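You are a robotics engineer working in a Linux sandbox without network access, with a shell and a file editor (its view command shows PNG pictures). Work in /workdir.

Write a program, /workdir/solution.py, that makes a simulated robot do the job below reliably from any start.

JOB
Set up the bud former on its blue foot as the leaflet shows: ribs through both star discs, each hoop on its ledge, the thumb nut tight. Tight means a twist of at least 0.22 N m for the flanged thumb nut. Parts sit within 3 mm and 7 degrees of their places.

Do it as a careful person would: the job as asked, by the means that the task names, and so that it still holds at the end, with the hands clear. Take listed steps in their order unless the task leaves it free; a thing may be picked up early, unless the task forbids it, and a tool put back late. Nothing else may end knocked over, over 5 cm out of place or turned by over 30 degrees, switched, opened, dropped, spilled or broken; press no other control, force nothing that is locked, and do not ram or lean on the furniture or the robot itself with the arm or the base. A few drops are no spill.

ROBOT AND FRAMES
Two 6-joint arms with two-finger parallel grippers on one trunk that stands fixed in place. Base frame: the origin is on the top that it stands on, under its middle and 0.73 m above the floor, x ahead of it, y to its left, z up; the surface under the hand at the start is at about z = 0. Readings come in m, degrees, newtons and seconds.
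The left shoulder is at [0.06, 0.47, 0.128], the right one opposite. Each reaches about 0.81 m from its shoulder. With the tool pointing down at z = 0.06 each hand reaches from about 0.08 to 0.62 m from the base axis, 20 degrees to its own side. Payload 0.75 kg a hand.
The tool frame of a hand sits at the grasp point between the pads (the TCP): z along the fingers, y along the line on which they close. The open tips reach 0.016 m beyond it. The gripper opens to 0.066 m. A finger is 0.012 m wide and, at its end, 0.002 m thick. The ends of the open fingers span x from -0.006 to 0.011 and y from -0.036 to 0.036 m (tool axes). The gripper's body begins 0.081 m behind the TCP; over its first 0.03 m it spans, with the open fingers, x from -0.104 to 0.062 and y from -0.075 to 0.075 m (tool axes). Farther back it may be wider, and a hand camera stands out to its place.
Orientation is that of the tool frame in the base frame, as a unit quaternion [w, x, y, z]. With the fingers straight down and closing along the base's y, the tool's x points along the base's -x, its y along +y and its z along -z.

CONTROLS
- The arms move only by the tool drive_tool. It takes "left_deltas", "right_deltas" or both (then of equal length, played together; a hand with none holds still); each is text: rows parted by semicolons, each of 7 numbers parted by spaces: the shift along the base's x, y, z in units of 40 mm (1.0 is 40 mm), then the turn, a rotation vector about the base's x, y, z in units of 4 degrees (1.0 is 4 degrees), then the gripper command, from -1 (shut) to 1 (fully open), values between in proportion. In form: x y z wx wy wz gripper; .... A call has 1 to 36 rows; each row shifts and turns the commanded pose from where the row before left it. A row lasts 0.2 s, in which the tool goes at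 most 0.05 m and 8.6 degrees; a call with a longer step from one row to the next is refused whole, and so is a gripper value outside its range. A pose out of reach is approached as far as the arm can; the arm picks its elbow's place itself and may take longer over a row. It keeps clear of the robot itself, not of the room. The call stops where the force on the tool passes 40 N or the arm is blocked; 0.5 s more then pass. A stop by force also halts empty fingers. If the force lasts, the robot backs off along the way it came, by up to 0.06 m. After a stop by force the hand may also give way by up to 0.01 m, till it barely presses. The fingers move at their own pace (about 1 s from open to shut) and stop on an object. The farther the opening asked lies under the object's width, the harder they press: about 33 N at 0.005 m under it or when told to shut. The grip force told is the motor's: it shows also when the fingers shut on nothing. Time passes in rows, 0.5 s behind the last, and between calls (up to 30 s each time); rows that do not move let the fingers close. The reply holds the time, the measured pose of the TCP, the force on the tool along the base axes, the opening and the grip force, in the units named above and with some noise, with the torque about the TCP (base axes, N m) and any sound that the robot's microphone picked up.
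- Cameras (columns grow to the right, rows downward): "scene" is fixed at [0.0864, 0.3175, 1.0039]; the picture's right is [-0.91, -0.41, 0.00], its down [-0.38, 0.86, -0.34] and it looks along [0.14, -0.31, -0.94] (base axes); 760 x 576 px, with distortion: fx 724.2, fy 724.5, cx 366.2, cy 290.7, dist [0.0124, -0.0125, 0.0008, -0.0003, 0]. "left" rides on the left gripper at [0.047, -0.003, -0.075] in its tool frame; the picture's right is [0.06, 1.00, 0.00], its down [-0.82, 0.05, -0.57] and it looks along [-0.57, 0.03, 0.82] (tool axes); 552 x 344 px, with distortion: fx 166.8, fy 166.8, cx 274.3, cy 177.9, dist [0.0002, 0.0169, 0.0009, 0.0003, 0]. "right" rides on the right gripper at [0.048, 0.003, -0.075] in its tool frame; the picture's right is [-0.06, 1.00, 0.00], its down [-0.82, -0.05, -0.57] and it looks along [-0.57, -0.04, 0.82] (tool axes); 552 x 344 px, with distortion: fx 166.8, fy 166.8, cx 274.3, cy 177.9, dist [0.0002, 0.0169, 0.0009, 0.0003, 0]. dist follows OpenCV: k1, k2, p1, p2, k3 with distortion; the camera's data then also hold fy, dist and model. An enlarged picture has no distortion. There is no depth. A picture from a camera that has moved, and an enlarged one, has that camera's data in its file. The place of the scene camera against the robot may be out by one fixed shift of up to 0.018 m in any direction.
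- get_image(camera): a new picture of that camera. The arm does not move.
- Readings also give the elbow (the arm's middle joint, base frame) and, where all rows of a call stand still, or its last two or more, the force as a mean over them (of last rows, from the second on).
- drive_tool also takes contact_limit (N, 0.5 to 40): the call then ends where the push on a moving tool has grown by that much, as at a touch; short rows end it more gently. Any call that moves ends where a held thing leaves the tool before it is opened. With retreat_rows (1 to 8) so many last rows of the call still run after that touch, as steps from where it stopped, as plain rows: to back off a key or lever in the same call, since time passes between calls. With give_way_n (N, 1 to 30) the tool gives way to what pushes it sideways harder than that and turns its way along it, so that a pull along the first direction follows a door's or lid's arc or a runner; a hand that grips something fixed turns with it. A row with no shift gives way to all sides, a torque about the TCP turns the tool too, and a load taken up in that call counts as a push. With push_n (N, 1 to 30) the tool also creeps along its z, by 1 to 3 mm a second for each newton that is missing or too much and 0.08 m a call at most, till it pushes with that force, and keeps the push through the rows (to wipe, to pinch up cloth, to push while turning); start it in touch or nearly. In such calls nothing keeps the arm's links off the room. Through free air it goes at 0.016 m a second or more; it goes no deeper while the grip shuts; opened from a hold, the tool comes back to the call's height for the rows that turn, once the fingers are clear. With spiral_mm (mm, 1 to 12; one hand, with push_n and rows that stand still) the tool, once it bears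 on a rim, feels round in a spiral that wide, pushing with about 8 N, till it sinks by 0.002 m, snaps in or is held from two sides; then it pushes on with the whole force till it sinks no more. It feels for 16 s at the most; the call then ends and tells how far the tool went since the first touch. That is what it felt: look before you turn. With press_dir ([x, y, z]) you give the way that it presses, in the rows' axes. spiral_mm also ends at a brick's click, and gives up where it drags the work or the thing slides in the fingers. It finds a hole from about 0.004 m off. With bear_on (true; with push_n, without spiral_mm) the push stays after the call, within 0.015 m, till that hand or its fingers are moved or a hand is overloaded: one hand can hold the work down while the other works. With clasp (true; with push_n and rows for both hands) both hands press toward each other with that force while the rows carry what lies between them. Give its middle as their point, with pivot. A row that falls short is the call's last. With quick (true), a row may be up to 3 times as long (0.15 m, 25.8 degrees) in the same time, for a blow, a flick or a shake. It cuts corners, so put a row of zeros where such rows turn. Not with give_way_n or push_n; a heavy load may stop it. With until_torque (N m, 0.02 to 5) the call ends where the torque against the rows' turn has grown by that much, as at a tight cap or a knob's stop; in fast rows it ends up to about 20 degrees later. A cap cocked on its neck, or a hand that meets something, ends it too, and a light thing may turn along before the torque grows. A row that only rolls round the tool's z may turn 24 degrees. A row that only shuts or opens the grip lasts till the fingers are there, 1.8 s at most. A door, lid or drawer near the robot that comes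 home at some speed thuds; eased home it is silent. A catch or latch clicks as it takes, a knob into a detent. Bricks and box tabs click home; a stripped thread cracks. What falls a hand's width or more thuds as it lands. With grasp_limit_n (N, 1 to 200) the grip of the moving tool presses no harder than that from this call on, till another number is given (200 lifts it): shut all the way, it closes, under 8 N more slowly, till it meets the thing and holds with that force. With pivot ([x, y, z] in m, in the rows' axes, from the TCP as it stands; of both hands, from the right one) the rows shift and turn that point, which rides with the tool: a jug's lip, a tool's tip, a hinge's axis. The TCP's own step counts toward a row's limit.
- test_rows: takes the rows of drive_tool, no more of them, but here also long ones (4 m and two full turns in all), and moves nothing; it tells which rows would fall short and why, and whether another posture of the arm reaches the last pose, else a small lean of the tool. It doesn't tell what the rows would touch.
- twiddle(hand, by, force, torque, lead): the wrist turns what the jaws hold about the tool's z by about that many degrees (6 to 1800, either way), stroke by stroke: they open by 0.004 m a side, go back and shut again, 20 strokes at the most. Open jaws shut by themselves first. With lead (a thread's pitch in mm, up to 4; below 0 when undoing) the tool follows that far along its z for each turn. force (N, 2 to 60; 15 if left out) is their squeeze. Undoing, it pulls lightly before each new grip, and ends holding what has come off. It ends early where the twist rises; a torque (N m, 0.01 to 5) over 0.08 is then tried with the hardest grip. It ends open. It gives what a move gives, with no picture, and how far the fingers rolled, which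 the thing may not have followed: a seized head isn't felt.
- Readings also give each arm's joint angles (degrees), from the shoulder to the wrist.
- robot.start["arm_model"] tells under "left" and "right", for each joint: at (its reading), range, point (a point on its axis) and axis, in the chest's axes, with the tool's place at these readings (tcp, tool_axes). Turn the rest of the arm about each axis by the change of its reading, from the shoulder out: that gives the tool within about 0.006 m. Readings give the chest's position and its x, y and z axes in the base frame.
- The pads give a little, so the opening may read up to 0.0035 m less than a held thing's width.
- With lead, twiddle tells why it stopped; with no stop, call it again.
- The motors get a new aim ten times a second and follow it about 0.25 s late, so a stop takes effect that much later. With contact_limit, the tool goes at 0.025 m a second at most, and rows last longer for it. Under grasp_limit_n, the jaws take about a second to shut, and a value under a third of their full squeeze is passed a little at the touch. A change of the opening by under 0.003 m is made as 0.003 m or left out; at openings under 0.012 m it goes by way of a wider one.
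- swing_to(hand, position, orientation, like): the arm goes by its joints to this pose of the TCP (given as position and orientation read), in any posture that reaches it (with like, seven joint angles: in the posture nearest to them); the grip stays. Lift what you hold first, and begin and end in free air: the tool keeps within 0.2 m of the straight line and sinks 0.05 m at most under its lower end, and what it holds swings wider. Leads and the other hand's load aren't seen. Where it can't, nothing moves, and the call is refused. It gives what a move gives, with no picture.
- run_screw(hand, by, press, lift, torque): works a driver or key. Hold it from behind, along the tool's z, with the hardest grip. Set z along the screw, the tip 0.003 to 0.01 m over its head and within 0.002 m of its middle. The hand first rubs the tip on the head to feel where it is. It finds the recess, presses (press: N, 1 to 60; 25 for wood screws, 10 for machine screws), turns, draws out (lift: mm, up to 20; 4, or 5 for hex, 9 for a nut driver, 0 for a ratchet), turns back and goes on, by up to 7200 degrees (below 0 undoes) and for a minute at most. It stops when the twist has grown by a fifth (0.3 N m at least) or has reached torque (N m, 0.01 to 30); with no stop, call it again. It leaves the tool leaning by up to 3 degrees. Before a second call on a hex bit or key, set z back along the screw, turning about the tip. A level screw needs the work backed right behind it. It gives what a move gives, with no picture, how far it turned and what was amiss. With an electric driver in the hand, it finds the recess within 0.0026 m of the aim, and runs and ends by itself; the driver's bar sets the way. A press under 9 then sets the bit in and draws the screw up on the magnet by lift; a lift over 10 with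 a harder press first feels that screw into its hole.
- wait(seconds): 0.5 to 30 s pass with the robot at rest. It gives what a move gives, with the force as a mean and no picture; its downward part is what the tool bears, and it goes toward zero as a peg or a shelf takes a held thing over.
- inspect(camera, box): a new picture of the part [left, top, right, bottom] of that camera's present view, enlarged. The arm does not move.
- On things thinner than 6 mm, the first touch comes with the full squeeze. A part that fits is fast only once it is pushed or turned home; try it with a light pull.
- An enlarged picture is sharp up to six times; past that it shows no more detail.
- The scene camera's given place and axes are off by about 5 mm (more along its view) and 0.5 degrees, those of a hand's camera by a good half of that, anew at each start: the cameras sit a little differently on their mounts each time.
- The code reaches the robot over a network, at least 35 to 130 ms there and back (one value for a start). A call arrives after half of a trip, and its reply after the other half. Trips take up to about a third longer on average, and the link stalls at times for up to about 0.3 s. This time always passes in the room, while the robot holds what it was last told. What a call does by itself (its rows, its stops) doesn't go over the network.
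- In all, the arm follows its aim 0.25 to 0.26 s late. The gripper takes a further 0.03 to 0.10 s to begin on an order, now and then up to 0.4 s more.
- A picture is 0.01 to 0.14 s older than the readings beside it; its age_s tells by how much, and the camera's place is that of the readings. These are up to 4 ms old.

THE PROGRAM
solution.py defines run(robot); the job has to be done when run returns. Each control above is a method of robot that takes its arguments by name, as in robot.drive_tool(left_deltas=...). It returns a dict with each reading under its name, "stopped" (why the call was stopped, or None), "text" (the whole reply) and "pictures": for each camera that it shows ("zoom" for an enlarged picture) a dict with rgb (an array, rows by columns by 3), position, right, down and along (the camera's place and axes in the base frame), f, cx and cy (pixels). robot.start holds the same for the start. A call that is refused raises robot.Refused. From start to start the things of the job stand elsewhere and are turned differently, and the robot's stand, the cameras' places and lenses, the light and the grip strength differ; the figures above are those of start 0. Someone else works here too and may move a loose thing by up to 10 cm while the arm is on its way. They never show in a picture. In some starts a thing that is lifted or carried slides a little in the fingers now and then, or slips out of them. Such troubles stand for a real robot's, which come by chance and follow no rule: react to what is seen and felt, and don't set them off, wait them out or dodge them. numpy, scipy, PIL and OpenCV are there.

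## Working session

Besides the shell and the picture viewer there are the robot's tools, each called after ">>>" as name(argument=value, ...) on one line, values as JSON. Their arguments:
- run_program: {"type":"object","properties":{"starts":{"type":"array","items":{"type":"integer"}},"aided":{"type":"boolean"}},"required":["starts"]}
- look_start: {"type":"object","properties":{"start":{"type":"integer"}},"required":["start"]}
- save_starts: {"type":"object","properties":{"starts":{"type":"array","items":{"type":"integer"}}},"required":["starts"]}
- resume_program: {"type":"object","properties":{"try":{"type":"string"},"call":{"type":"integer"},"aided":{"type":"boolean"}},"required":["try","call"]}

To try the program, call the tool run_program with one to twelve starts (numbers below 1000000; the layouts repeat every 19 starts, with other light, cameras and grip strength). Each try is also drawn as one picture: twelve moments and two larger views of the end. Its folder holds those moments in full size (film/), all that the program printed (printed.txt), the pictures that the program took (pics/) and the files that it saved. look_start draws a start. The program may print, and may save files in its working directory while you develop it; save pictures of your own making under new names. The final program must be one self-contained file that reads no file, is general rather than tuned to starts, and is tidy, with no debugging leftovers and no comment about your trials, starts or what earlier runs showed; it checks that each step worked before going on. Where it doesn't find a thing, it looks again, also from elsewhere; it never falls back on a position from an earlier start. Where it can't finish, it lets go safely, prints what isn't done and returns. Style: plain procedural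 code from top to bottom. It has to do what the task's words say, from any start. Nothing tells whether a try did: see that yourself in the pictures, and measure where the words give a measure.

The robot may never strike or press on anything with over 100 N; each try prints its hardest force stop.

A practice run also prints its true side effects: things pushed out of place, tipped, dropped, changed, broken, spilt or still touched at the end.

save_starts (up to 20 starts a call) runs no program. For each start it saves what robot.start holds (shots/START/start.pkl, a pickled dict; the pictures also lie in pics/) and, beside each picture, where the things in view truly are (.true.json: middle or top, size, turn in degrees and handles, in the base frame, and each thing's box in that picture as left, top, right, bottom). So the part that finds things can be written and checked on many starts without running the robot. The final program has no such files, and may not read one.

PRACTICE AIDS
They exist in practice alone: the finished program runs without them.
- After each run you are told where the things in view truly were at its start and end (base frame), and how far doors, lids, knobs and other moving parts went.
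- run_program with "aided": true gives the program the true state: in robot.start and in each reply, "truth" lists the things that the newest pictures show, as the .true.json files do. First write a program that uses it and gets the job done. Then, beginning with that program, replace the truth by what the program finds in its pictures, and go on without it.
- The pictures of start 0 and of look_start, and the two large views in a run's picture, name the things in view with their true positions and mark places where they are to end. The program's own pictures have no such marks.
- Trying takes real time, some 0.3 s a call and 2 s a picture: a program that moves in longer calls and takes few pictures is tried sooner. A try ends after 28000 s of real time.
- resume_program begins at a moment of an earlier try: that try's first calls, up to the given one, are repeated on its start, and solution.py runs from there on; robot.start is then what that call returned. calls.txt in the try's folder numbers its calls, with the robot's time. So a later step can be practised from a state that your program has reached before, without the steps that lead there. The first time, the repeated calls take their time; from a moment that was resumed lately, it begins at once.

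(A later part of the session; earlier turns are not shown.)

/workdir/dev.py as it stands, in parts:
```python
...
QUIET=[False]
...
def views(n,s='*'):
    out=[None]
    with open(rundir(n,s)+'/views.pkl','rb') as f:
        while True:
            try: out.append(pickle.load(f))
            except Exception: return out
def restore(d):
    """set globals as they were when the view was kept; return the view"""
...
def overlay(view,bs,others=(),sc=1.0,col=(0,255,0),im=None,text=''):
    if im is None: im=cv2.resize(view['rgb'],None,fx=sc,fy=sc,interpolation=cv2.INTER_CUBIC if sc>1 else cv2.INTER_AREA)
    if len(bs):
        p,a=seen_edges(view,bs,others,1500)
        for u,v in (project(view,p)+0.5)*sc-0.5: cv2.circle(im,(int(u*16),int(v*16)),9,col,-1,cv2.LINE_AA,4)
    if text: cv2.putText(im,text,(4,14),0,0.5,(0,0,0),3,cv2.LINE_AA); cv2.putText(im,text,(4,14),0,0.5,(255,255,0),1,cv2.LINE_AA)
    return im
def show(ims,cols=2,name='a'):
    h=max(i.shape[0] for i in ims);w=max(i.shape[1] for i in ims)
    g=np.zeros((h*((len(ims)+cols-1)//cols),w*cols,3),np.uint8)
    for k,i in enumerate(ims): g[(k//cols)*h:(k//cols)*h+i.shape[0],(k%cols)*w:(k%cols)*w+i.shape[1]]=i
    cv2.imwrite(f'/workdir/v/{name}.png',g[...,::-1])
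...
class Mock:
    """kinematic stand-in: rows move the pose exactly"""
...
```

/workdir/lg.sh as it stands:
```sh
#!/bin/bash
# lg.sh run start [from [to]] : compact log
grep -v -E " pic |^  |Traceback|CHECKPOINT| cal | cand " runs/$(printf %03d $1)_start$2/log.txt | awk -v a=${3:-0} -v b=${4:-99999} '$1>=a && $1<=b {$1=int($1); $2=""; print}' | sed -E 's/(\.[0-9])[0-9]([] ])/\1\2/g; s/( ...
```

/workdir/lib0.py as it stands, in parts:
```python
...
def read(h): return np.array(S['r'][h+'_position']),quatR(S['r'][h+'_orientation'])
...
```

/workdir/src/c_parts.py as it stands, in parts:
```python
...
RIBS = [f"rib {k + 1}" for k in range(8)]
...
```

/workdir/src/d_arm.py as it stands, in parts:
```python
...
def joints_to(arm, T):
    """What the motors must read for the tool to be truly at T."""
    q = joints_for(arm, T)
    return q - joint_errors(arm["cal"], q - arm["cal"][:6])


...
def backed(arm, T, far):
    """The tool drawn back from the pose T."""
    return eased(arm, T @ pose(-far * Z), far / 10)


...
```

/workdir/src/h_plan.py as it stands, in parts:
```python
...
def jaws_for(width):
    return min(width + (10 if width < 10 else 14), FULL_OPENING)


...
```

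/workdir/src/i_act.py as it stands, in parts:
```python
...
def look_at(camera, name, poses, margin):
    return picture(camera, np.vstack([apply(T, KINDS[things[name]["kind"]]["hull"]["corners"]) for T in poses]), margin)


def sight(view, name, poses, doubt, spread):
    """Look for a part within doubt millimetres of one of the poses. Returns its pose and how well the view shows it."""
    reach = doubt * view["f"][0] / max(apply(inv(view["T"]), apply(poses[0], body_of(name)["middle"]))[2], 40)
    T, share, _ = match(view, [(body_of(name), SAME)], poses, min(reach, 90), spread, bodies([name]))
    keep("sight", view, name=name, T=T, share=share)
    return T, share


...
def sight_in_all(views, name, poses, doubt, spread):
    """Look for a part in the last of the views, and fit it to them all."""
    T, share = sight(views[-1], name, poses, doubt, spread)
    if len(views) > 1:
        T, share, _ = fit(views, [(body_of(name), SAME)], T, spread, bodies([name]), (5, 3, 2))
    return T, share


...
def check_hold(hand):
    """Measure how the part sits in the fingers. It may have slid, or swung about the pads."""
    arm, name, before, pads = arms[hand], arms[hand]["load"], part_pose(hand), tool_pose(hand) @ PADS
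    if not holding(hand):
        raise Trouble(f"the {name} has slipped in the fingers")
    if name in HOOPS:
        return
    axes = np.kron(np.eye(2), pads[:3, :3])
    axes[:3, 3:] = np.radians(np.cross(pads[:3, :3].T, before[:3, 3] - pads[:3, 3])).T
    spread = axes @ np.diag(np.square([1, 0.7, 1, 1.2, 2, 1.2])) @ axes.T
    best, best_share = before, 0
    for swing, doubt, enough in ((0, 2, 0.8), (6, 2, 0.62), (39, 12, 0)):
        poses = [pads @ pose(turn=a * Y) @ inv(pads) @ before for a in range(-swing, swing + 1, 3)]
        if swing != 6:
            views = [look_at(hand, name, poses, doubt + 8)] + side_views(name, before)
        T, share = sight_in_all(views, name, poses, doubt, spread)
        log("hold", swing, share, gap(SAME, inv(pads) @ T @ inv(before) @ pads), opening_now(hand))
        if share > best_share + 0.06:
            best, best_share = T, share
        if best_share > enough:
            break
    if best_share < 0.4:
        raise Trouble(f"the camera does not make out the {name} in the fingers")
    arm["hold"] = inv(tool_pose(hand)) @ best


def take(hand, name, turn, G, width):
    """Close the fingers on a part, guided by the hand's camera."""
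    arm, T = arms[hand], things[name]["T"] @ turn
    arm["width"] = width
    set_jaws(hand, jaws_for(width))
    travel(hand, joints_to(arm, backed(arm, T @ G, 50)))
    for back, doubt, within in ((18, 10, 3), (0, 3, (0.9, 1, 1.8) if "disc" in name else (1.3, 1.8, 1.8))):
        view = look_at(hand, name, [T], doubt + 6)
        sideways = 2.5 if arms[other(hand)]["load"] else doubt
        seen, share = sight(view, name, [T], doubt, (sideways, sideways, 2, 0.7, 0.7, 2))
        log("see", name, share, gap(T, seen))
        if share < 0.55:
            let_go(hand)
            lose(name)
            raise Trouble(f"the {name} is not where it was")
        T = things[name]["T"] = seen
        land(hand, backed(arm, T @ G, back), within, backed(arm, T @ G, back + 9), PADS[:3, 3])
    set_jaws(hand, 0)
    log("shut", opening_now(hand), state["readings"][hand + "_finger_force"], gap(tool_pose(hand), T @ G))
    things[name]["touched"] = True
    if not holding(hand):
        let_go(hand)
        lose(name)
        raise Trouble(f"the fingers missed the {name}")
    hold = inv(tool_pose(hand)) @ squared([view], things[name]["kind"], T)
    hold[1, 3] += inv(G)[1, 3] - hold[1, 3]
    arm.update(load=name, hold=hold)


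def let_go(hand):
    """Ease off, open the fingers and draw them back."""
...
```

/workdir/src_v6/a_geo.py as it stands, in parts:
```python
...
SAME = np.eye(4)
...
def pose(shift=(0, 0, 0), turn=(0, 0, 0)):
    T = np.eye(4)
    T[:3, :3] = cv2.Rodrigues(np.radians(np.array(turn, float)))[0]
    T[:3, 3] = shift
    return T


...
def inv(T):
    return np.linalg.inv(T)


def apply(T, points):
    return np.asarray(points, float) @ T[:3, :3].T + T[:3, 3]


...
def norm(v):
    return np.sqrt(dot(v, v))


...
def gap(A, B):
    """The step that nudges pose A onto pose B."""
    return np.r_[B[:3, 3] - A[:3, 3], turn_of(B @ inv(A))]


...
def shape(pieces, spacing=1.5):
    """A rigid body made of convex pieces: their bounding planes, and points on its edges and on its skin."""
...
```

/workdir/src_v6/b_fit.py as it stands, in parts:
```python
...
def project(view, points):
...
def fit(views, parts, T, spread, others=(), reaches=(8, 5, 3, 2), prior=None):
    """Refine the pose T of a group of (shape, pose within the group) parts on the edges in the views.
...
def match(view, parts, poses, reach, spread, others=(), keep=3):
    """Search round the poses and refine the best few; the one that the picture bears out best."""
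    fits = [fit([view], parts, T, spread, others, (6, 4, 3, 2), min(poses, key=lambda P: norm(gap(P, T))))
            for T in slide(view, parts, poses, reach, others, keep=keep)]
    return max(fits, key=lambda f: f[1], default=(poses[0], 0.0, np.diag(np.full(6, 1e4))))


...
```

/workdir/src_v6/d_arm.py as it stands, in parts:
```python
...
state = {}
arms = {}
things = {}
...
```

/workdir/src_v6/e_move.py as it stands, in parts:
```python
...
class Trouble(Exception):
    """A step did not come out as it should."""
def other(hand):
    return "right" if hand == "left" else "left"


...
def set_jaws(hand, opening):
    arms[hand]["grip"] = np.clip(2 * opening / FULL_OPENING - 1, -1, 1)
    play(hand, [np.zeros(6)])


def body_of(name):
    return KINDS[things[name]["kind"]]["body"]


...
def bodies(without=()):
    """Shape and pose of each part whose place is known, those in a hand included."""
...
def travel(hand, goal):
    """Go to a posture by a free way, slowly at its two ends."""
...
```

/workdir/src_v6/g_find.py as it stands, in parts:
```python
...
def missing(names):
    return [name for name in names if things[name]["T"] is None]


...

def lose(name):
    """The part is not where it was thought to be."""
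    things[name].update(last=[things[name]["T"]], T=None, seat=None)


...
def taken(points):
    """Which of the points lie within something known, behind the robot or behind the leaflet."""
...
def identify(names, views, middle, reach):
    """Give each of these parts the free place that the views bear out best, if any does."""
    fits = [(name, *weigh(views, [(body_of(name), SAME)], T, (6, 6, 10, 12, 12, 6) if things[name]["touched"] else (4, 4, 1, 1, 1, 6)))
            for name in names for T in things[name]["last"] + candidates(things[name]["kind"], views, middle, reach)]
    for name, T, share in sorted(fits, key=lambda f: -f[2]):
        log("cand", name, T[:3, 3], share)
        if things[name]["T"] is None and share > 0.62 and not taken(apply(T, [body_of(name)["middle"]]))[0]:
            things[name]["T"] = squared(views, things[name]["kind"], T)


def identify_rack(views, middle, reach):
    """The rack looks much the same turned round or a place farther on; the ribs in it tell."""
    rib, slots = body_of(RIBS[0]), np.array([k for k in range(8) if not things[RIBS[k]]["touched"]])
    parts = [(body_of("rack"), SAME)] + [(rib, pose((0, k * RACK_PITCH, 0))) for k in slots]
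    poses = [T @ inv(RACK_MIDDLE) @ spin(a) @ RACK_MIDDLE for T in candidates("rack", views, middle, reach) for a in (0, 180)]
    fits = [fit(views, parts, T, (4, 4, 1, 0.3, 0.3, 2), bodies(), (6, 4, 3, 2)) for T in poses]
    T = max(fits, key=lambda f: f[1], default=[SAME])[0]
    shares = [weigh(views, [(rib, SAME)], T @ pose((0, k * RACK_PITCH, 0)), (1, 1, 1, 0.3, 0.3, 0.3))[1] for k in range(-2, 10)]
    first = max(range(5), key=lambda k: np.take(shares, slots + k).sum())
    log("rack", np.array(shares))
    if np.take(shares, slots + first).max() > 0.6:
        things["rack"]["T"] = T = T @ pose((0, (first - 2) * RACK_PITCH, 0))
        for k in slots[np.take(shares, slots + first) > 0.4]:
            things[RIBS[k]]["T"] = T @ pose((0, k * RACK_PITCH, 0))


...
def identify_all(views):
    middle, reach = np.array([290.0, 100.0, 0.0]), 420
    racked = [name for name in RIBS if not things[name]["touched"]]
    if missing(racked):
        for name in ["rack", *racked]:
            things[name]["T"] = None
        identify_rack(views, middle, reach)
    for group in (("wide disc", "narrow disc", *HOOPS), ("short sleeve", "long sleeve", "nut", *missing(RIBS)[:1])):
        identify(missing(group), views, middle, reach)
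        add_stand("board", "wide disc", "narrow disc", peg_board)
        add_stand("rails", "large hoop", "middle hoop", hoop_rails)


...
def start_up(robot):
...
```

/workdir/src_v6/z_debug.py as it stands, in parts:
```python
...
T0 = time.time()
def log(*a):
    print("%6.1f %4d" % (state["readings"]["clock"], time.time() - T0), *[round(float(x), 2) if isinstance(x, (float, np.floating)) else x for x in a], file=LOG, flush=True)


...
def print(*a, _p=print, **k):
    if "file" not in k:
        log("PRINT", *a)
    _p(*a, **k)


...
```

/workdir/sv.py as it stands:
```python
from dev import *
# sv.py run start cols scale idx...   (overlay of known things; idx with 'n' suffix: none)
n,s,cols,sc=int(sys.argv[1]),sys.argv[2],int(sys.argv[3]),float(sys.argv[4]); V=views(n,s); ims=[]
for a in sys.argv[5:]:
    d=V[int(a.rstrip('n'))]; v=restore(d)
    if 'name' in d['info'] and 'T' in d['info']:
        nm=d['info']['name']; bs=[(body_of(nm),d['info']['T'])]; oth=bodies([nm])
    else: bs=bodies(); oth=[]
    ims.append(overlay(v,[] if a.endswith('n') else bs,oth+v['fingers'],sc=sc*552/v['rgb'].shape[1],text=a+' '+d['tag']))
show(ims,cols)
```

View /workdir/v/a.png

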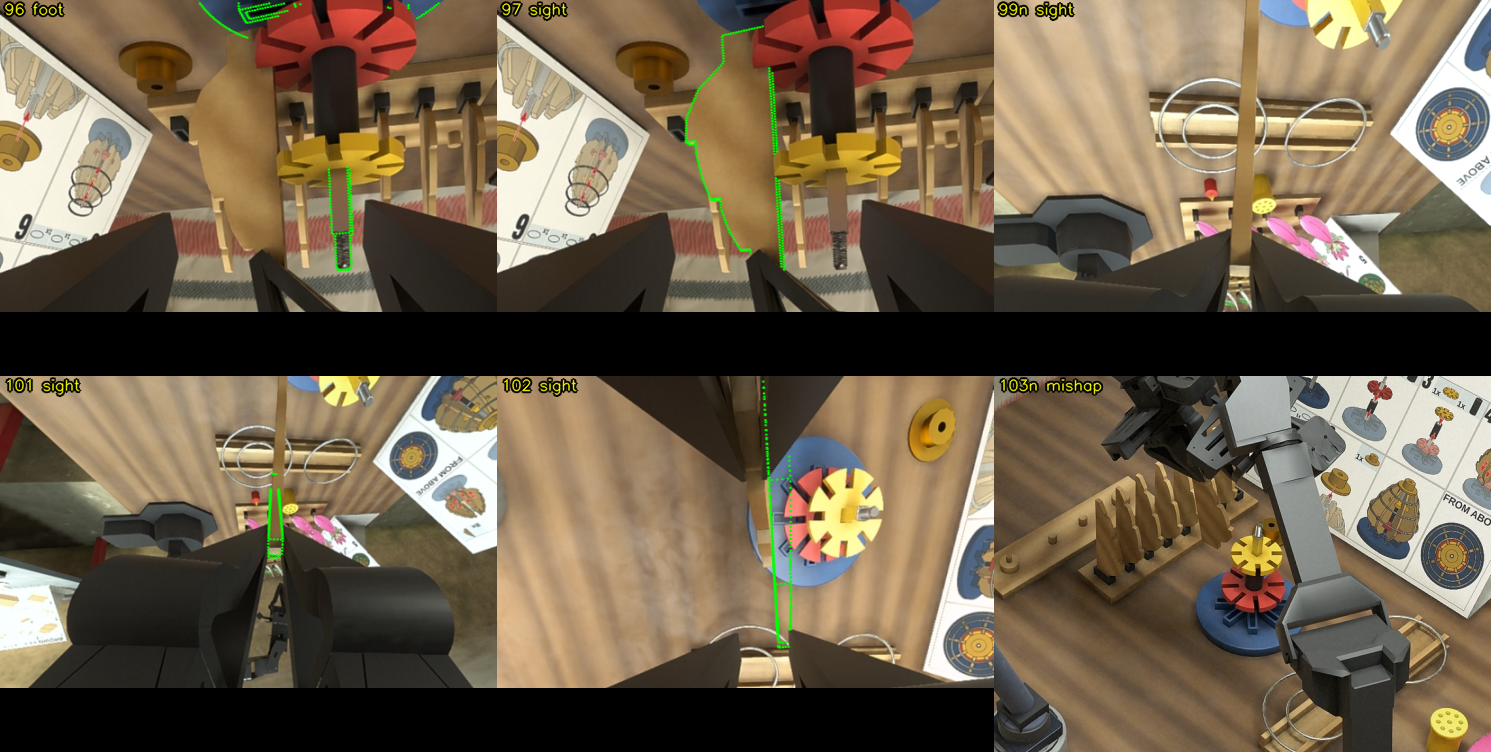

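```bash
cd /workdir && ./lg.sh 29 151 960 2400 | grep -v -E " (land|foot|hold|observer) " | cut -c1-120 | head -90
```

```text
963 entered narrow disc -2.1 1 7.95
969 hop 0 0.0 0.0 [0.0 -3.0 5.0]
978 SET rib 6 0.8 [0.1 0.7 0.9 0.9 -0.1 -3.8]
978 PLAN rib 7 11.8 ('left', 6, 0, array([51.5, 0. , 92.]))
994 see rib 7 0.8 [0.8 3.8 6.5 0.7 -0.2 -0.8]
997 see rib 7 0.6 [0.1 -0.3 -0.9 -0.3 0.3 -0.3]
1005 shut 5.1 33.4 [0.2 0.7 -1. -0.0 0.2 0.1]
1008 PLACE rib 7 left drop 0 92.92
1044 entered wide disc 0.0 -1 -5.93
1065 entered wide disc 1.5 -1 -6.1
1091 entered wide disc -1.5 -1 -6.49
1102 entered wide disc 3.0 -1 -6.9
1120 entered wide disc -3.0 -1 -5.94
1124 TROUBLE the rib does not go into the wide disc
1124 PRINT Mishap: the rib does not go into the wide disc
1134 refoot 0.7 [0.0 -1.7 -0.1 0.1 -0.0 -4.1]
1134 PLACE rib 7 left drop 0 177.49
1180 entered wide disc 0.0 -1 5.78
1191 entered narrow disc 0.0 -1 5.33
1197 hop 0 0.0 0.0 [0.6 0.1 4.0]
1206 SET rib 7 0.9 [0.3 0.8 0.4 0.4 -0.1 -0.3]
1206 PLAN rib 5 9.2 ('right', 6, 60, array([33.68, -0. , 132.1]))
1224 see rib 5 0.9 [0.1 -1.0 0.8 0.1 0.0 -0.3]
1228 see rib 5 0.9 [0.1 0.2 0.1 0.0 -0.0 -0.3]
1232 shut 5.1 32.8 [0.3 -0.1 0.6 0.0 -0.1 0.0]
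1235 PLACE rib 5 right drop 0 -46.25
1261 entered wide disc 0.0 -1 3.85
1268 entered narrow disc 0.0 -1 6.88
1274 hop 0 0.0 0.0 [-1.5 3.3 3.2]
1283 SET rib 5 0.9 [-0.1 -0.6 0.8 -0.9 0.8 -0.3]
1283 PLAN rib 4 8.8 ('left', 6, 20, array([28.39, -0. , 134.3]))
1306 see rib 4 0.4 [-2.7 0.7 0.2 -0.1 -0.1 0.8]
1312 PRINT Mishap: the rib 4 is not where it was
1318 refoot 0.7 [-0.4 1.8 -0.0 0.2 0.0 0.4]
1339 PLAN rib 4 inf None
1339 PLAN rib 3 8.5 ('left', 6, 20, array([54.09, 0. , 90.6]))
1351 see rib 3 0.9 [0.1 -0.2 -0.8 -0.3 0.2 -0.8]
1354 see rib 3 0.9 [-0.3 -0.0 0.2 0.0 0.0 -0.0]
1358 shut 4.7 33.3 [0.5 0.3 0.7 0.1 0.1 -0.2]
1361 PLACE rib 3 left drop 0 89.93
1392 entered wide disc 0.0 -1 0.39
1402 entered wide disc 1.5 -1 7.61
1410 entered narrow disc 0.0 -1 7.07
1416 hop 0 0.0 0.0 [-0.3 -1.3 1.3]
1425 SET rib 3 0.8 [1.8 0.3 -0.0 0.1 -0.6 0.7]
1425 PLAN rib 4 inf None
1425 PLAN rib 2 7.4 ('right', 6, 40, array([58.23, -0. , 75.7]))
1444 see rib 2 0.9 [0.4 -0.0 1.3 -0. 0.2 -0.4]
1448 see rib 2 0.9 [-0.4 -0.6 -1.0 -0.2 -0.0 -0.1]
1452 shut 4.7 33.1 [-1.1 -0.3 1.2 -0.0 0.0 0.0]
1455 PLACE rib 2 right drop 0 -91.37
1482 entered wide disc 0.0 1 7.12
1496 entered narrow disc 0.0 1 7.88
1502 hop 0 0.0 0.0 [0.1 -0.0 3.3]
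1510 SET rib 2 0.9 [0.1 -0.1 0.2 -0.1 -0.0 -0.1]
1510 PLAN rib 4 inf None
1510 PLAN rib 1 6.9 ('left', 6, 20, array([55.39, -0. , 76.3]))
1528 see rib 1 0.9 [-0.2 6.3 0.7 -0.1 0.4 -0.6]
1532 see rib 1 0.9 [0.7 -0.7 -0.4 -0.3 -0.2 -0.1]
1536 shut 4.9 32.8 [-0.6 1.4 -1.1 0.3 0.0 0.1]
1539 PLACE rib 1 left drop 0 133.56
1567 entered wide disc 0.0 1 5.49
1590 entered narrow disc 0.0 1 7.59
1596 hop 0 0.0 0.0 [0.8 -0.0 0.8]
1604 SET rib 1 0.6 [-3.8 -3.0 0.0 -0.4 0.4 -8.9]
1604 SET rib 1 0.6 [-3.6 -3.0 0.0 -0.4 0.4 -8.8]
1604 PRINT Mishap: the rib 1 is not in its place
1619 refoot 0.8 [0.8 -0.5 0.1 0.2 0.0 0.5]
1619 PLAN rib 4 inf None
1619 PLAN rib 1 7.5 ('left', 6, 20, array([55.39, -0. , 76.3]))
1632 see rib 1 0.6 [8.9 1.8 1.2 0.3 -0.2 1.6]
1654 see rib 1 0.5 [-3.8 -1.4 -1.5 -0.6 0.5 0.9]
1656 PRINT Mishap: the left hand was stopped: stopped in row 9 (left hand): the force on the tool passed its limit at 51
1669 refoot 0.7 [0.5 -1.2 0.2 0.2 0.1 1.3]
1669 PRINT find_foot(hand)
1669 END
```

```bash
cd /workdir && grep " pic " runs/029_start151/log.txt | awk '($1>990 && $1<1046) || ($1>1300 && $1<1340) || $1>1520' | awk '{printf "%s:%s:%s:%s ", $4, int($1), $5, $6} END {print ""}'; ./lg.sh 29 151 1008 1046 | cut -c1-100;  ./lg.sh 29 151 1539 1605 | cut -c1-100
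```

```text
136:994:sight:0.88 137:997:sight:0.6 138:1008:sight:0.52 139:1008:sight:0.68 140:1028:foot:0.64 141:1028:foot:0.75 142:1028:sight:0.3 143:1028:sight:0.62 144:1028:sight:0.63 145:1044:foot:0.73 146:1044:sight:0.31 147:1044:sight:0.36 148:1044:foot:0.72 149:1044:sight:0.59 206:1306:sight:0.47 207:1312:mishap: 208:1332:survey: 209:1335:survey: 210:1339:survey: 253:1528:sight:0.92 254:1532:sight:0.95 255:1539:sight:0.86 256:1554:foot:0.76 257:1554:foot:0.78 258:1554:sight:0.42 259:1554:sight:0.44 260:1554:foot:0.78 261:1554:sight:0.87 262:1554:sight:0.0 263:1567:foot:0.65 264:1567:sight:0.79 265:1567:sight:0.69 266:1590:foot:0.79 267:1590:sight:0.77 268:1592:foot:0.76 269:1592:sight:0.76 270:1596:foot:0.78 271:1596:sight:0.83 272:1604:foot:0.72 273:1604:foot:0.78 274:1604:sight:0.89 275:1604:foot:0.6 276:1604:foot:0.71 277:1604:sight:0.88 278:1604:mishap: 279:1632:sight:0.62 280:1654:sight:0.56 281:1656:mishap: 
1008 hold 0 0.5 [-0.2 0.0 -0.2 -0.2 -0.2 -0.0] 5.1
1008 hold 6 0.6 [-2.2 -0.3 -0.8 -0.6 2.6 -0.1] 5.1
1008 PLACE rib 7 left drop 0 92.92
1020 observer -157.73
1028 foot 0.6 [1.4 -2.6 -2.9 -0.7 0.2 -1.2]
1028 foot 0.7 [-1.3 -0.6 1.9 0.5 -0.2 -0.8]
1028 hold 0 0.3 [-0.2 -0.0 0.0 0.2 -1.3 -0.1] 5.1
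1028 hold 6 0.6 [-1.1 0.6 -0. 0.4 -3.1 -1.7] 5.1
1031 land [-3.0 -2.3 -1.1] [0.2 -0.2 0.3]
1034 land [-2.2 0.1 -0.0] [0.3 0.0 0.2]
1038 land [-1.8 -0.7 2.2] [0.2 0.1 0.2]
1044 foot 0.7 [-1.2 -0.4 1.8 0.4 -0.2 -0.8]
1044 hold 0 0.3 [0.2 -0.0 -0.5 0.3 0.5 -0.1] 5.1
1044 hold 6 0.3 [0.9 -0.2 0.9 -0.4 -7.9 0.0] 5.1
1044 foot 0.7 [-1.3 -0.5 1.8 0.4 -0.1 -0.8]
1044 hold 39 0.5 [-0.2 -0.0 -0.1 0.6 -10.6 -0.2] 5.1
1044 entered wide disc 0.0 -1 -5.93
1539 hold 0 0.8 [0.0 0.2 -0.8 -0.5 0.2 -0.0] 4.7
1539 PLACE rib 1 left drop 0 133.56
1547 observer -130.42
1554 foot 0.7 [-0.8 0.5 0.2 -0.5 0.1 -0.3]
1554 foot 0.7 [-0.1 0.7 -1.2 0.6 -0.2 0.3]
1554 hold 0 0.6 [1.8 -0.0 -0.3 -0.0 3.8 -0.5] 4.7
1554 hold 6 0.6 [1.8 -0.1 -0.3 0.2 3.8 -0.2] 4.7
1554 foot 0.7 [-0.1 0.8 -1.3 0.6 -0.2 0.4]
1554 hold 39 0.8 [6.2 0. -1.6 0.0 -0.6 -0.1] 4.7
1558 land [2.1 0.7 0.7] [0.4 0.0 0.1]
1562 land [0.4 -0.1 0.5] [0.1 0.3 -0.1]
1567 foot 0.6 [-0.1 0.1 -1.4 0.7 -0.1 0.5]
1567 hold 0 0.8 [1.2 -0.2 -0.3 0.7 0.4 0.6] 4.7
1567 entered wide disc 0.0 1 5.49
1570 land [1.0 -1.4 0.3] [0.0 0.0 -0.3]
1573 land [2.8 -0.4 0.9] [0.1 0.2 0.0]
1577 land [2.5 -1.0 2.1] [0.2 0.3 0.0]
1580 land [1.4 -1.1 1.5] [0.1 0.2 -0.2]
1584 land [1.2 -0.9 0.8] [0.2 0.3 0.0]
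1590 foot 0.7 [-0.0 0.3 -1.2 0.7 -0.3 0.7]
1590 hold 0 0.8 [-1.5 -0.0 -0.2 0.0 -0.6 0.1] 4.7
1590 entered narrow disc 0.0 1 7.59
1592 foot 0.7 [-0.4 0.4 -1.3 0.6 -0.2 0.6]
1592 hold 0 0.8 [0.0 -0.0 -0.0 0.2 0.0 0.0] 4.7
1596 foot 0.7 [-0.2 0.8 -1.1 0.6 -0.2 0.4]
1596 hold 0 0.8 [-0.1 0.1 0.4 -0.3 0.7 -0.3] 4.7
1596 hop 0 0.0 0.0 [0.8 -0.0 0.8]
1604 foot 0.7 [-0.3 0.8 0.0 0.2 -0.2 0.1]
1604 foot 0.7 [-0.3 -0.3 -1.2 0.4 0.0 0.2]
1604 SET rib 1 0.6 [-3.8 -3.0 0.0 -0.4 0.4 -8.9]
1604 foot 0.6 [-0.1 -0.0 0.1 0.0 -0.0 -0.1]
1604 foot 0.7 [-0.3 -0.3 -1.3 0.3 0.0 0.4]
1604 SET rib 1 0.6 [-3.6 -3.0 0.0 -0.4 0.4 -8.8]
1604 PRINT Mishap: the rib 1 is not in its place
```

```bash
cd /workdir && python3 sv.py 29 151 4 0.72 136 137 139 141n 142 149 206 207n 253 254 257n 261 273n 274 278n 279
```

```text
(no output)
```

View /workdir/v/a.png

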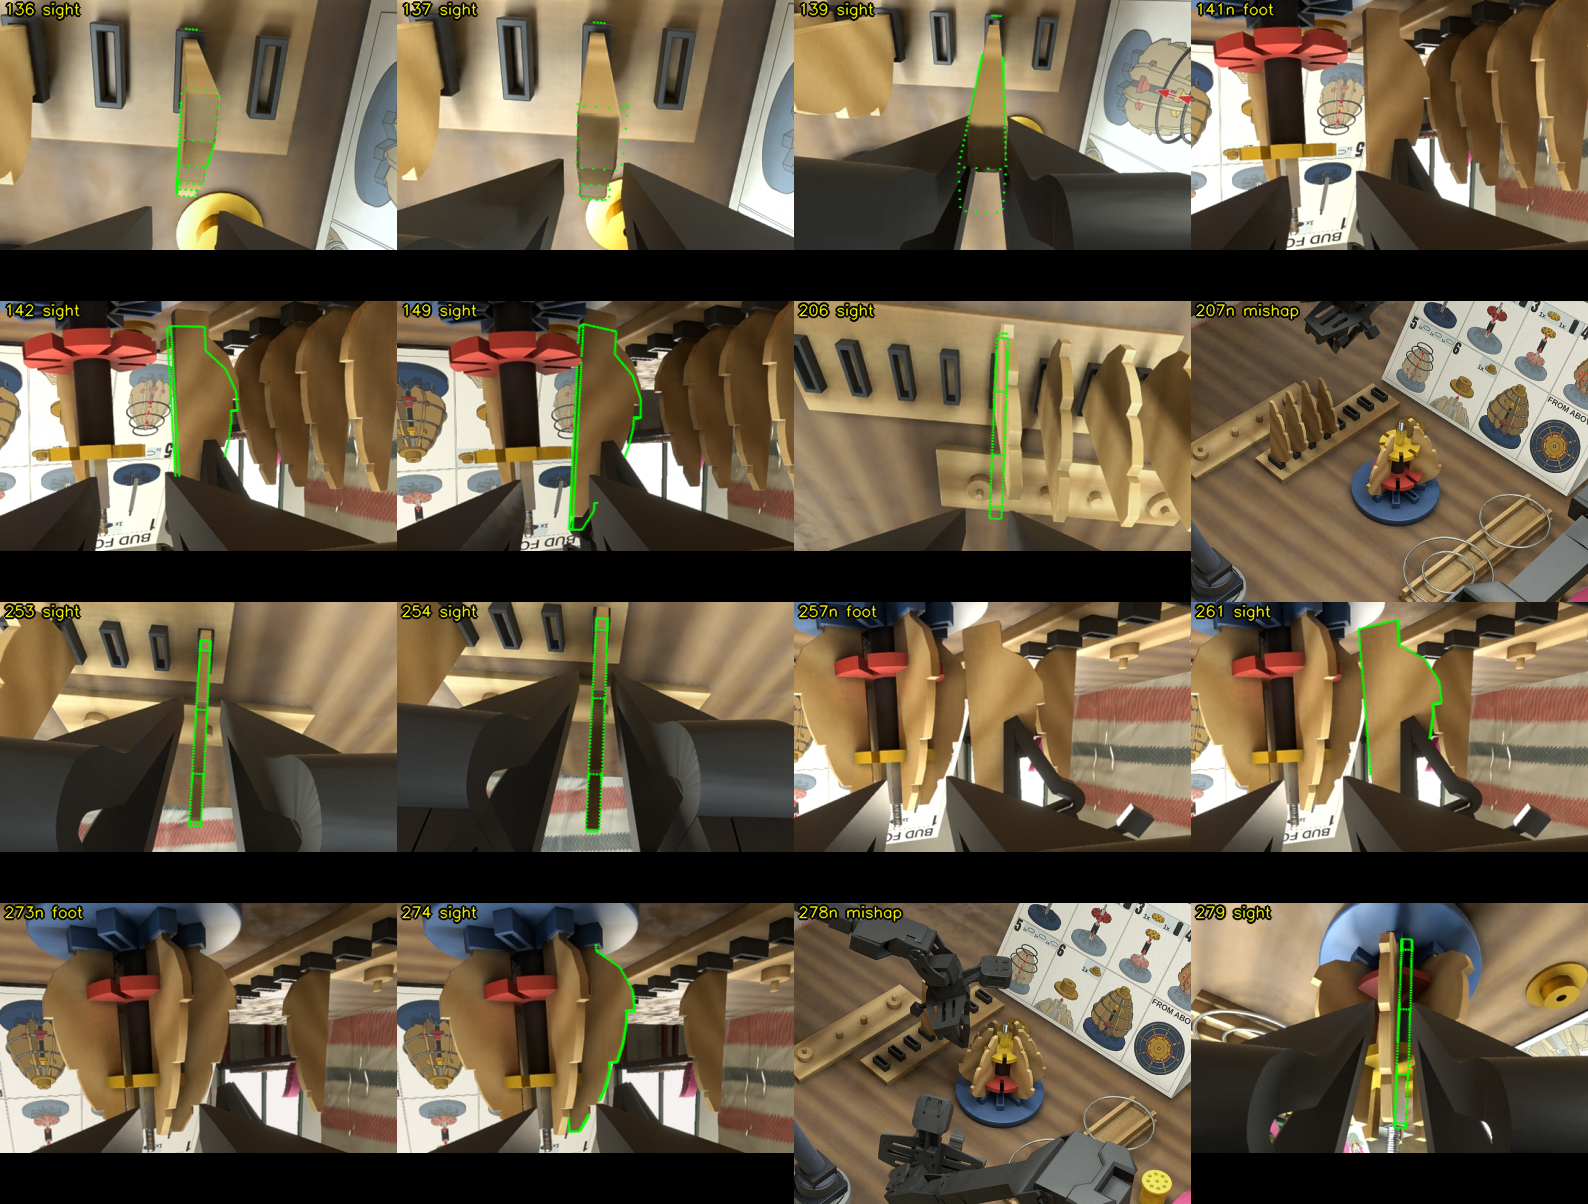

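```bash
cd /workdir && cat > t58.py <<'E'
from dev import *
QUIET[0]=True
np.set_printoptions(precision=1)
for a in sys.argv[1:]:
    r,s=map(int,a.split(',')); start_up(Mock(s%19)); V=views(r,s); last=None
    for i,d in enumerate(V):
        if d is None or d['tag']!='sight' or not d['info']['name'].startswith('rib'): continue
        n=d['info']['name']
        if d['things'][n]['touched'] or d['things'][n]['T'] is None or d['things']['rack']['T'] is None: continue
        first=n!=last; last=n
        if not first: continue
        v=restore(d); T0=things[n]['T']; Tl=d['info']['T']
        parts=[(body_of(m),inv(T0)@things[m]['T']) for m in ['rack']+RIBS if not things[m]['touched'] and things[m]['T'] is not None]
        names=[m for m in ['rack']+RIBS if not things[m]['touched']]
        reach=min(10*v['f'][0]/max(apply(inv(v['T']),apply(T0,body_of(n)['middle']))[2],40),90)
        Tg,sg,_=match(v,parts,[T0],reach,(5,5,2,0.7,0.7,1),bodies(names))
        T2,s2=sight(v,n,[Tg],2,(1,1,1,1.5,0.7,1.5))
        loc=lambda T:apply(inv(T0)@T,(40,0,90))-(40,0,90)
        e=loc(Tl)-loc(T2)
        print(s,i,n[-1],v['camera'][0],'old',loc(Tl),'%.2f'%d['info']['share'],'group',loc(Tg),'%.2f'%sg,'then',loc(T2),'%.2f'%s2,'***' if norm(e)>2 else '')
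E
(python3 t58.py 29,151 29,149 29,136 29,140 > v/o1.txt 2>&1 &  python3 t58.py 29,142 29,143 29,145 29,146 > v/o2.txt 2>&1; wait); cat v/o1.txt v/o2.txt | tr -s ' '
```

```text
151 59 8 l old [ 2.5 1.2 -0.3] 0.90 group [ 0.2 0.9 -0.1] 0.88 then [ 1.1 0.9 -0.4] 0.92 
151 107 6 l old [-1.4 0.7 -1.2] 0.98 group [-1.2 0.4 -1.4] 0.82 then [-1.1 0.6 -1.5] 0.98 
151 136 7 l old [-2.6 -0.2 6. ] 0.88 group [ 1.1 -0.7 -1.8] 0.65 then [ 0.2 0.2 -1.3] 0.88 ***
151 187 5 r old [1.2 0.1 0.7] 0.93 group [1.7 0. 0.8] 0.70 then [1.5 0. 0.8] 0.93 
151 206 4 l old [-1. -2.4 0.3] 0.47 group [-0.8 -0.6 -0.6] 0.76 then [ 1.7 0.7 -2. ] 0.46 ***
151 211 3 l old [-0.3 -0. -0.6] 0.94 group [-0.2 -0. 0.3] 0.73 then [-0.2 -0. -0.1] 0.92 
151 233 2 r old [0. 0.5 1.3] 0.94 group [-0.2 0.5 1.1] 0.61 then [0. 0.5 1.3] 0.94 
151 253 1 l old [-6.6 -0.1 0.8] 0.92 group [-1.1 0. -3.1] 0.59 then [-2.1 0. -2.7] 0.92 ***
149 59 8 l old [-7. 0. -0.4] 0.87 group [-1.2 0.1 -0.2] 0.86 then [-3.1 0.1 0.1] 0.90 ***
149 83 7 r old [2.1 0.1 1.7] 0.90 group [ 0.3 0.1 -0.1] 0.79 then [0.4 0.1 0.3] 0.90 ***
149 102 6 l old [ 0.2 -0.6 2.1] 0.76 group [ 0.3 -0.6 0.5] 0.77 then [ 0.4 -0.4 0.6] 0.76 
149 121 5 r old [0.7 0. 0.1] 0.95 group [ 1.2 -0.1 0.1] 0.90 then [ 1.1 -0. 0.3] 0.95 
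149 141 4 l old [ 1.2 -0.1 0.5] 0.85 group [ 1.5 -0.1 1.2] 0.78 then [ 1.3 -0.1 0.6] 0.86 
149 160 3 r old [ 0.5 -0.7 0.3] 0.95 group [ 0.7 -0.7 0.2] 0.82 then [ 0.7 -0.7 0.3] 0.95 
149 180 2 r old [ 1.4 -0.7 0.1] 0.91 group [ 1.7 -0.9 0.2] 0.71 then [ 1.4 -0.8 0.2] 0.90 
149 199 1 l old [ 2. -0.9 0.5] 0.92 group [ 2.2 -0.6 -0.2] 0.80 then [ 2. -0.9 0.4] 0.92 
136 67 8 l old [-3. 0.1 -0.7] 0.95 group [-2.1 0.2 -1.5] 0.85 then [-2.6 0.1 -1.2] 0.97 
136 90 7 r old [0.5 0.5 0.4] 0.77 group [-1. 0.5 -1.4] 0.77 then [-0.9 0.7 -1.2] 0.79 ***
136 115 6 l old [ 1.8 0.5 -1. ] 0.95 group [ 1.8 0.4 -1.1] 0.78 then [ 1.7 0.4 -1.1] 0.94 
136 135 5 r old [ 0.5 0. -1.6] 0.92 group [ 0.7 -0.2 -2. ] 0.82 then [ 0.5 -0. -1.8] 0.90 
136 155 4 l old [ 1. 0.3 -1.3] 0.95 group [ 1.3 0.1 -0.8] 0.88 then [ 1. 0.2 -1.2] 0.95 
136 175 3 r old [ 0.1 0.2 -1.3] 0.89 group [ 0.3 0.2 -0.9] 0.71 then [ 0.1 0.2 -1.3] 0.88 
136 194 2 l old [ 1.5 0.3 -0.8] 0.98 group [ 1.2 0.2 -1.5] 0.79 then [ 1.4 0.3 -1.2] 0.98 
136 215 1 r old [ 0.7 0.2 -0.8] 0.89 group [-0.1 0.1 0.1] 0.79 then [ 0.6 0.1 -0.7] 0.89 
140 61 8 l old [ 1.9 1.6 -0.4] 0.99 group [-0.9 1. 0.4] 0.75 then [ 0.7 1.6 -0.4] 0.96 
140 92 7 r old [ 1.1 -0.7 -1.5] 0.78 group [ 1. -0.9 -1.6] 0.79 then [ 0.9 -0.7 -1.7] 0.78 
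140 114 6 l old [ 0.7 -0.3 0.5] 0.86 group [ 0.7 -0.6 -0.1] 0.79 then [ 0.7 -0.4 0.4] 0.82 
140 138 5 l old [ 0.9 -0.1 0. ] 0.85 group [ 0.9 -0.4 -0.4] 0.80 then [ 0.9 -0.1 -0.2] 0.85 
140 163 4 r old [ 1.7 -1.6 0.2] 0.91 group [ 1.8 -1.7 0.1] 0.85 then [ 1.8 -1.6 0.2] 0.92 
140 184 3 l old [ 0.2 -0.4 0.1] 0.83 group [ 0.4 -0.4 0.9] 0.75 then [ 0.3 -0.3 0.6] 0.82 
140 205 2 r old [ 0.8 -1.8 0.4] 0.94 group [ 1.2 -1.9 -0.9] 0.73 then [ 0.5 -1.8 0.1] 0.93 
140 228 1 r old [-4. -1.4 1.2] 0.86 group [ 2.1 -1.6 -2.4] 0.70 then [ 0.7 -1.5 -1.4] 0.81 ***
142 60 8 l old [-2.8 -0.7 0.2] 0.90 group [-1.1 -0.9 -0.5] 0.92 then [-1.6 -0.8 -0.7] 0.95 
142 83 7 r old [0.4 0.6 0.1] 0.97 group [-0.3 0.5 -0.6] 0.83 then [-0.2 0.6 -0.4] 0.96 
142 102 6 r old [ 1.1 0.3 -0.4] 0.94 group [ 0.9 0.2 -0.6] 0.82 then [ 0.8 0.3 -0.6] 0.95 
142 121 5 r old [ 1.7 0.4 -0.3] 0.88 group [ 1.8 0.2 -0.6] 0.82 then [ 1.7 0.4 -0.5] 0.89 
142 140 4 l old [ 2.9 -0.1 1.1] 0.99 group [ 3.3 -0.2 1.4] 0.81 then [ 3. -0.2 1.5] 0.99 
142 162 3 l old [2.1 0. 1.1] 0.93 group [ 2.2 -0.3 1.4] 0.85 then [ 2.1 -0.1 1.3] 0.90 
142 183 2 r old [ 1.3 -0. -0.6] 0.96 group [ 1.6 0.1 -0.5] 0.74 then [ 1.2 0.1 -0.6] 0.97 
142 202 1 l old [2.2 0.2 0.5] 0.97 group [2.2 0.4 0.6] 0.87 then [2.2 0.3 0.6] 0.95 
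143 59 8 l old [-1.3 -0.6 1.2] 0.87 group [ 0.4 -0.4 0.2] 0.72 then [-0.2 -0.5 0.6] 0.87 
143 82 7 l old [-2.8 -0.6 2.2] 0.82 group [ 0.1 -0.3 0.2] 0.73 then [-1.4 -0.5 1.2] 0.84 
143 109 6 l old [-0.5 -0.6 0.8] 0.70 group [-0.6 -0.6 -0.4] 0.79 then [-0.5 -0.6 0.4] 0.70 
143 132 5 l old [-0.8 -0.7 0.1] 0.95 group [-0.9 -0.9 -0.3] 0.74 then [-0.9 -0.7 -0.1] 0.95 
143 156 4 l old [-0.6 -0.6 -0.3] 0.87 group [-0.7 -0.9 -0.6] 0.71 then [-0.7 -0.6 -0.4] 0.87 
143 181 3 l old [ 4.6 -0.7 2.5] 0.81 group [-0.7 -1.3 0.2] 0.71 then [-0.8 -0.7 0.1] 0.70 ***
143 208 2 r old [ 2.1 -3. -0.9] 0.86 group [ 2.5 -3.2 -0.8] 0.80 then [ 2.3 -3.2 -0.9] 0.89 
143 232 1 r old [-3. -3.1 -0.4] 0.88 group [ 1.8 -2.9 -3.3] 0.76 then [ 1.7 -2.9 -2. ] 0.84 ***
145 59 8 l old [-0.4 -0.4 0.9] 0.97 group [ 0.2 -0.6 -0.1] 0.75 then [-0.2 -0.4 0.6] 0.97 
145 80 7 l old [-0.3 -0.4 0.7] 0.95 group [ 0. -0.4 1.7] 0.87 then [ 0.1 -0.4 1.2] 0.94 
145 99 6 l old [ 0.1 -0.2 -1.3] 0.89 group [-0.2 -0.5 -0.3] 0.70 then [-0.1 -0.2 -0.6] 0.83 
145 119 5 l old [-0.7 -0.2 0.6] 0.93 group [-0.3 -0.1 1.5] 0.82 then [-0.5 -0.2 0.9] 0.93 
145 140 4 l old [-0.9 -0.1 0.7] 0.93 group [-0.7 -0.1 1.5] 0.81 then [-0.8 -0.1 0.9] 0.94 
145 161 3 r old [0. 1.4 0.6] 0.83 group [0.4 1.4 0.7] 0.90 then [0.5 1.4 0.8] 0.82 
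145 182 2 r old [0.9 1. 0.7] 0.88 group [1.2 0.9 0.6] 0.72 then [0.7 1. 0.5] 0.86 
145 204 1 l old [ 1.1 0. -0. ] 0.80 group [ 1. 0.4 -0.3] 0.83 then [ 1.1 0.1 -0. ] 0.85 
146 59 8 l old [ 1.6 1. -0.1] 0.98 group [-0.5 0.9 0.2] 0.82 then [ 0.7 0.9 -0.4] 0.95 
146 79 7 r old [-1. 2.1 1.3] 0.94 group [-1.3 1.8 0.9] 0.80 then [-1.1 1.9 1.3] 0.95 
146 98 6 l old [1.4 1.6 1.2] 0.85 group [1.2 1.3 0.8] 0.85 then [1.3 1.3 1.6] 0.84 
146 121 5 l old [0.8 1.6 1. ] 0.94 group [0.9 1.5 0.9] 0.83 then [1. 1.5 1.1] 0.95 
146 140 4 r old [0.6 2.2 0.9] 0.95 group [0.7 2.1 0.7] 0.84 then [0.6 2.2 0.9] 0.93 
146 160 3 l old [0.5 1.6 1. ] 0.91 group [1.1 1.4 0.9] 0.79 then [0.6 1.5 1.1] 0.88 
146 179 2 r old [0.4 2.5 1.1] 0.91 group [0.9 2.5 1.5] 0.73 then [0.4 2.5 1.2] 0.92 
146 198 1 l old [ 6.5 -4.3 0.1] 0.66 group [1.6 2.2 0.3] 0.88 then [1.8 2. 0.5] 0.98 ***
```

```bash
cd /workdir && grep cand runs/029_start151/log.txt | awk '$1>1330 && $1<1345' | head -5; python3 - <<'E'
from dev import *
QUIET[0]=True
start_up(Mock(18)); V=views(29,151); ims=[]
T0=V[206]['things']['rib 4']['T']; T1=V[211]['things']['rib 4']['T']; print(gap(SAME,inv(T0)@T1))
for i in (206,208,211):
    v=restore(V[i]); im=overlay(v,[(body_of('rib 4'),T1)],sc=1.0*552/v['rgb'].shape[1]*(1.5 if i!=208 else 2.5))
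    if i==208:
        u,w=(project(v,apply(T1,(40,0,70)))*2.5*552/v['rgb'].shape[1]).astype(int); im=im[max(w-258,0):w+258,max(u-300,0):u+300]
    ims.append(im[:,100:700] if i!=208 else im)
show(ims,3)
E
```

```text
1339.4 2032 cand rib 4 [417.85 232.48   3.07] 0.71
1339.4 2032 cand rib 4 [381.51 233.73   2.77] 0.7
1339.4 2032 cand rib 4 [451.6  233.43   3.44] 0.68
1339.4 2032 cand rib 4 [414.07 166.71   3.43] 0.58
1339.4 2032 cand rib 4 [383.17 179.4   11.96] 0.31
[-49.59  35.12  -8.97  90.08  -2.15  -1.1 ]
```

View /workdir/v/a.png

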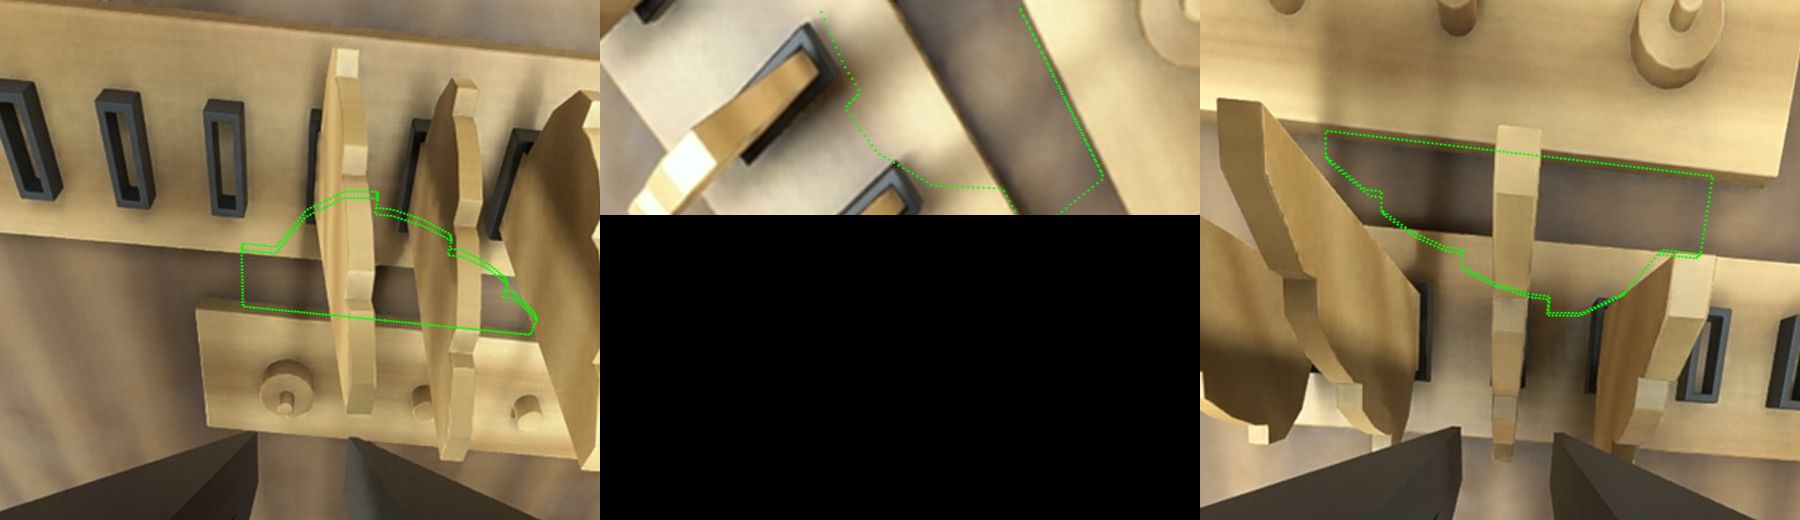

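```bash
cd /workdir && python3 - <<'E'
def sub(f,a,b):
    s=open(f).read(); assert s.count(a)==1,(f,a,s.count(a)); open(f,'w').write(s.replace(a,b))
# rack-guided first look
sub('src/i_act.py','''def take(hand, name, turn, G, width):
    """Close the fingers on a part, guided by the hand's camera."""
    arm, T = arms[hand], things[name]["T"] @ turn
    arm["width"] = width
    set_jaws(hand, jaws_for(width))
    travel(hand, joints_to(arm, backed(arm, T @ G, 50)))
    for back, doubt, within in ((18, 10, 3), (0, 3, (0.9, 1, 1.8) if "disc" in name else (1.3, 1.8, 1.8))):
        view = look_at(hand, name, [T], doubt + 6)
        sideways = 2.5 if arms[other(hand)]["load"] else doubt
        seen, share = sight(view, name, [T], doubt, (sideways, sideways, 2, 0.7, 0.7, 2))
        log("see", name, share, gap(T, seen))
        if share < 0.55:
            let_go(hand)
            lose(name)
            raise Trouble(f"the {name} is not where it was")
        T = things[name]["T"] = seen
''','''def sight_rack(hand, name):
    """A rib seen edge on tells little of its place, so go by the whole rack. It may lean either way in its socket."""
    T, group = things[name]["T"], [n for n in ["rack", *racked()] if not missing([n])]
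    parts = [(body_of(n), inv(T) @ things[n]["T"]) for n in group]
    T = match(look_at(hand, name, [T], 25), parts, [T], 50, (5, 5, 2, 0.7, 0.7, 1), bodies(group))[0]
    return [T @ pose(turn=lean * X) for lean in (0, -3.6, 3.6)]


def take(hand, name, turn, G, width):
    """Close the fingers on a part, guided by the hand's camera."""
    arm, T = arms[hand], things[name]["T"] @ turn
    arm["width"] = width
    set_jaws(hand, jaws_for(width))
    travel(hand, joints_to(arm, backed(arm, T @ G, 50)))
    poses, doubt = (sight_rack(hand, name), 1.5) if name in racked() else ([T], 10)
    for back, within in ((18, 3), (0, (0.9, 1, 1.8) if "disc" in name else (1.3, 1.8, 1.8))):
        view = look_at(hand, name, poses, doubt + 7)
        sideways = min(doubt, 2.5) if name in RIBS and things[name]["touched"] else doubt
        T, share = sight(view, name, poses, doubt, (sideways, sideways, 2, 0.7, 0.7, 2))
        log("see", name, share, gap(things[name]["T"] @ turn, T), gap(poses[0], T)[:3])
        if share < 0.55:
            let_go(hand)
            lose(name)
            raise Trouble(f"the {name} is not where it was")
        things[name]["T"], poses, doubt = T, [T], min(doubt, 3)
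''')
sub('src/i_act.py','''        sideways = min(doubt, 2.5) if name in RIBS and things[name]["touched"] else doubt
''','''        sideways = 2.5 if arms[other(hand)]["load"] else doubt
''')
sub('src/g_find.py','''def lose(name):''','''def racked():
    return [name for name in RIBS if not things[name]["touched"]]


def lose(name):''')
sub('src/g_find.py','''    racked = [name for name in RIBS if not things[name]["touched"]]
    if missing(racked):
        for name in ["rack", *racked]:
''','''    if missing(racked()):
        for name in ["rack", *racked()]:
''')
sub('src/g_find.py','np.array([k for k in range(8) if not things[RIBS[k]]["touched"]])','np.array([RIBS.index(name) for name in racked()])')
sub('src/g_find.py','for k in slots[np.take(shares, slots + first) > 0.4]:','for k in slots:')
sub('src/g_find.py','''and not taken(apply(T, [body_of(name)["middle"]]))[0]:''','''and taken(apply(T, body_of(name)["skin"]) + 3 * Z).mean() < 0.15:''')
# expected pose as a seed too
sub('src/i_act.py','''    """Look for a part in the last of the views, and fit it to them all."""
    T, share = sight(views[-1], name, poses, doubt, spread)
    if len(views) > 1:
        T, share, _ = fit(views, [(body_of(name), SAME)], T, spread, bodies([name]), (5, 3, 2))
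    return T, share
''','''    """Look for a part in the last of the views and fit it to them all, unless they bear out the first pose better."""
    seeds = poses[0], sight(views[-1], name, poses, doubt, spread)[0]
    return max((fit(views, [(body_of(name), SAME)], T, spread, bodies([name]), (5, 3, 2))[:2] for T in seeds), key=lambda f: f[1])
''')
sub('src/i_act.py','''    for swing, doubt, enough in ((0, 2, 0.8), (6, 2, 0.62), (39, 12, 0)):
        poses = [pads @ pose(turn=a * Y) @ inv(pads) @ before for a in range(-swing, swing + 1, 3)]
''','''    for swing, doubt, enough in ((0, 2, 0.8), (6, 9 if state["observer"] else 2, 0.65), (39, 12, 0)):
        poses = [pads @ pose(turn=a * Y) @ inv(pads) @ before for a in sorted(range(-swing, swing + 1, 3), key=abs)]
''')
E
grep -n "def find_foot" -A12 src/g_find.py | head -3; grep " pic " runs/029_start151/log.txt | awk '($1>573 && $1<582)'
```

```text
214:def find_foot(hand):
215-    """The foot stands loose, so it may have been moved."""
216-    F = levelled(things["foot"]["T"])
```

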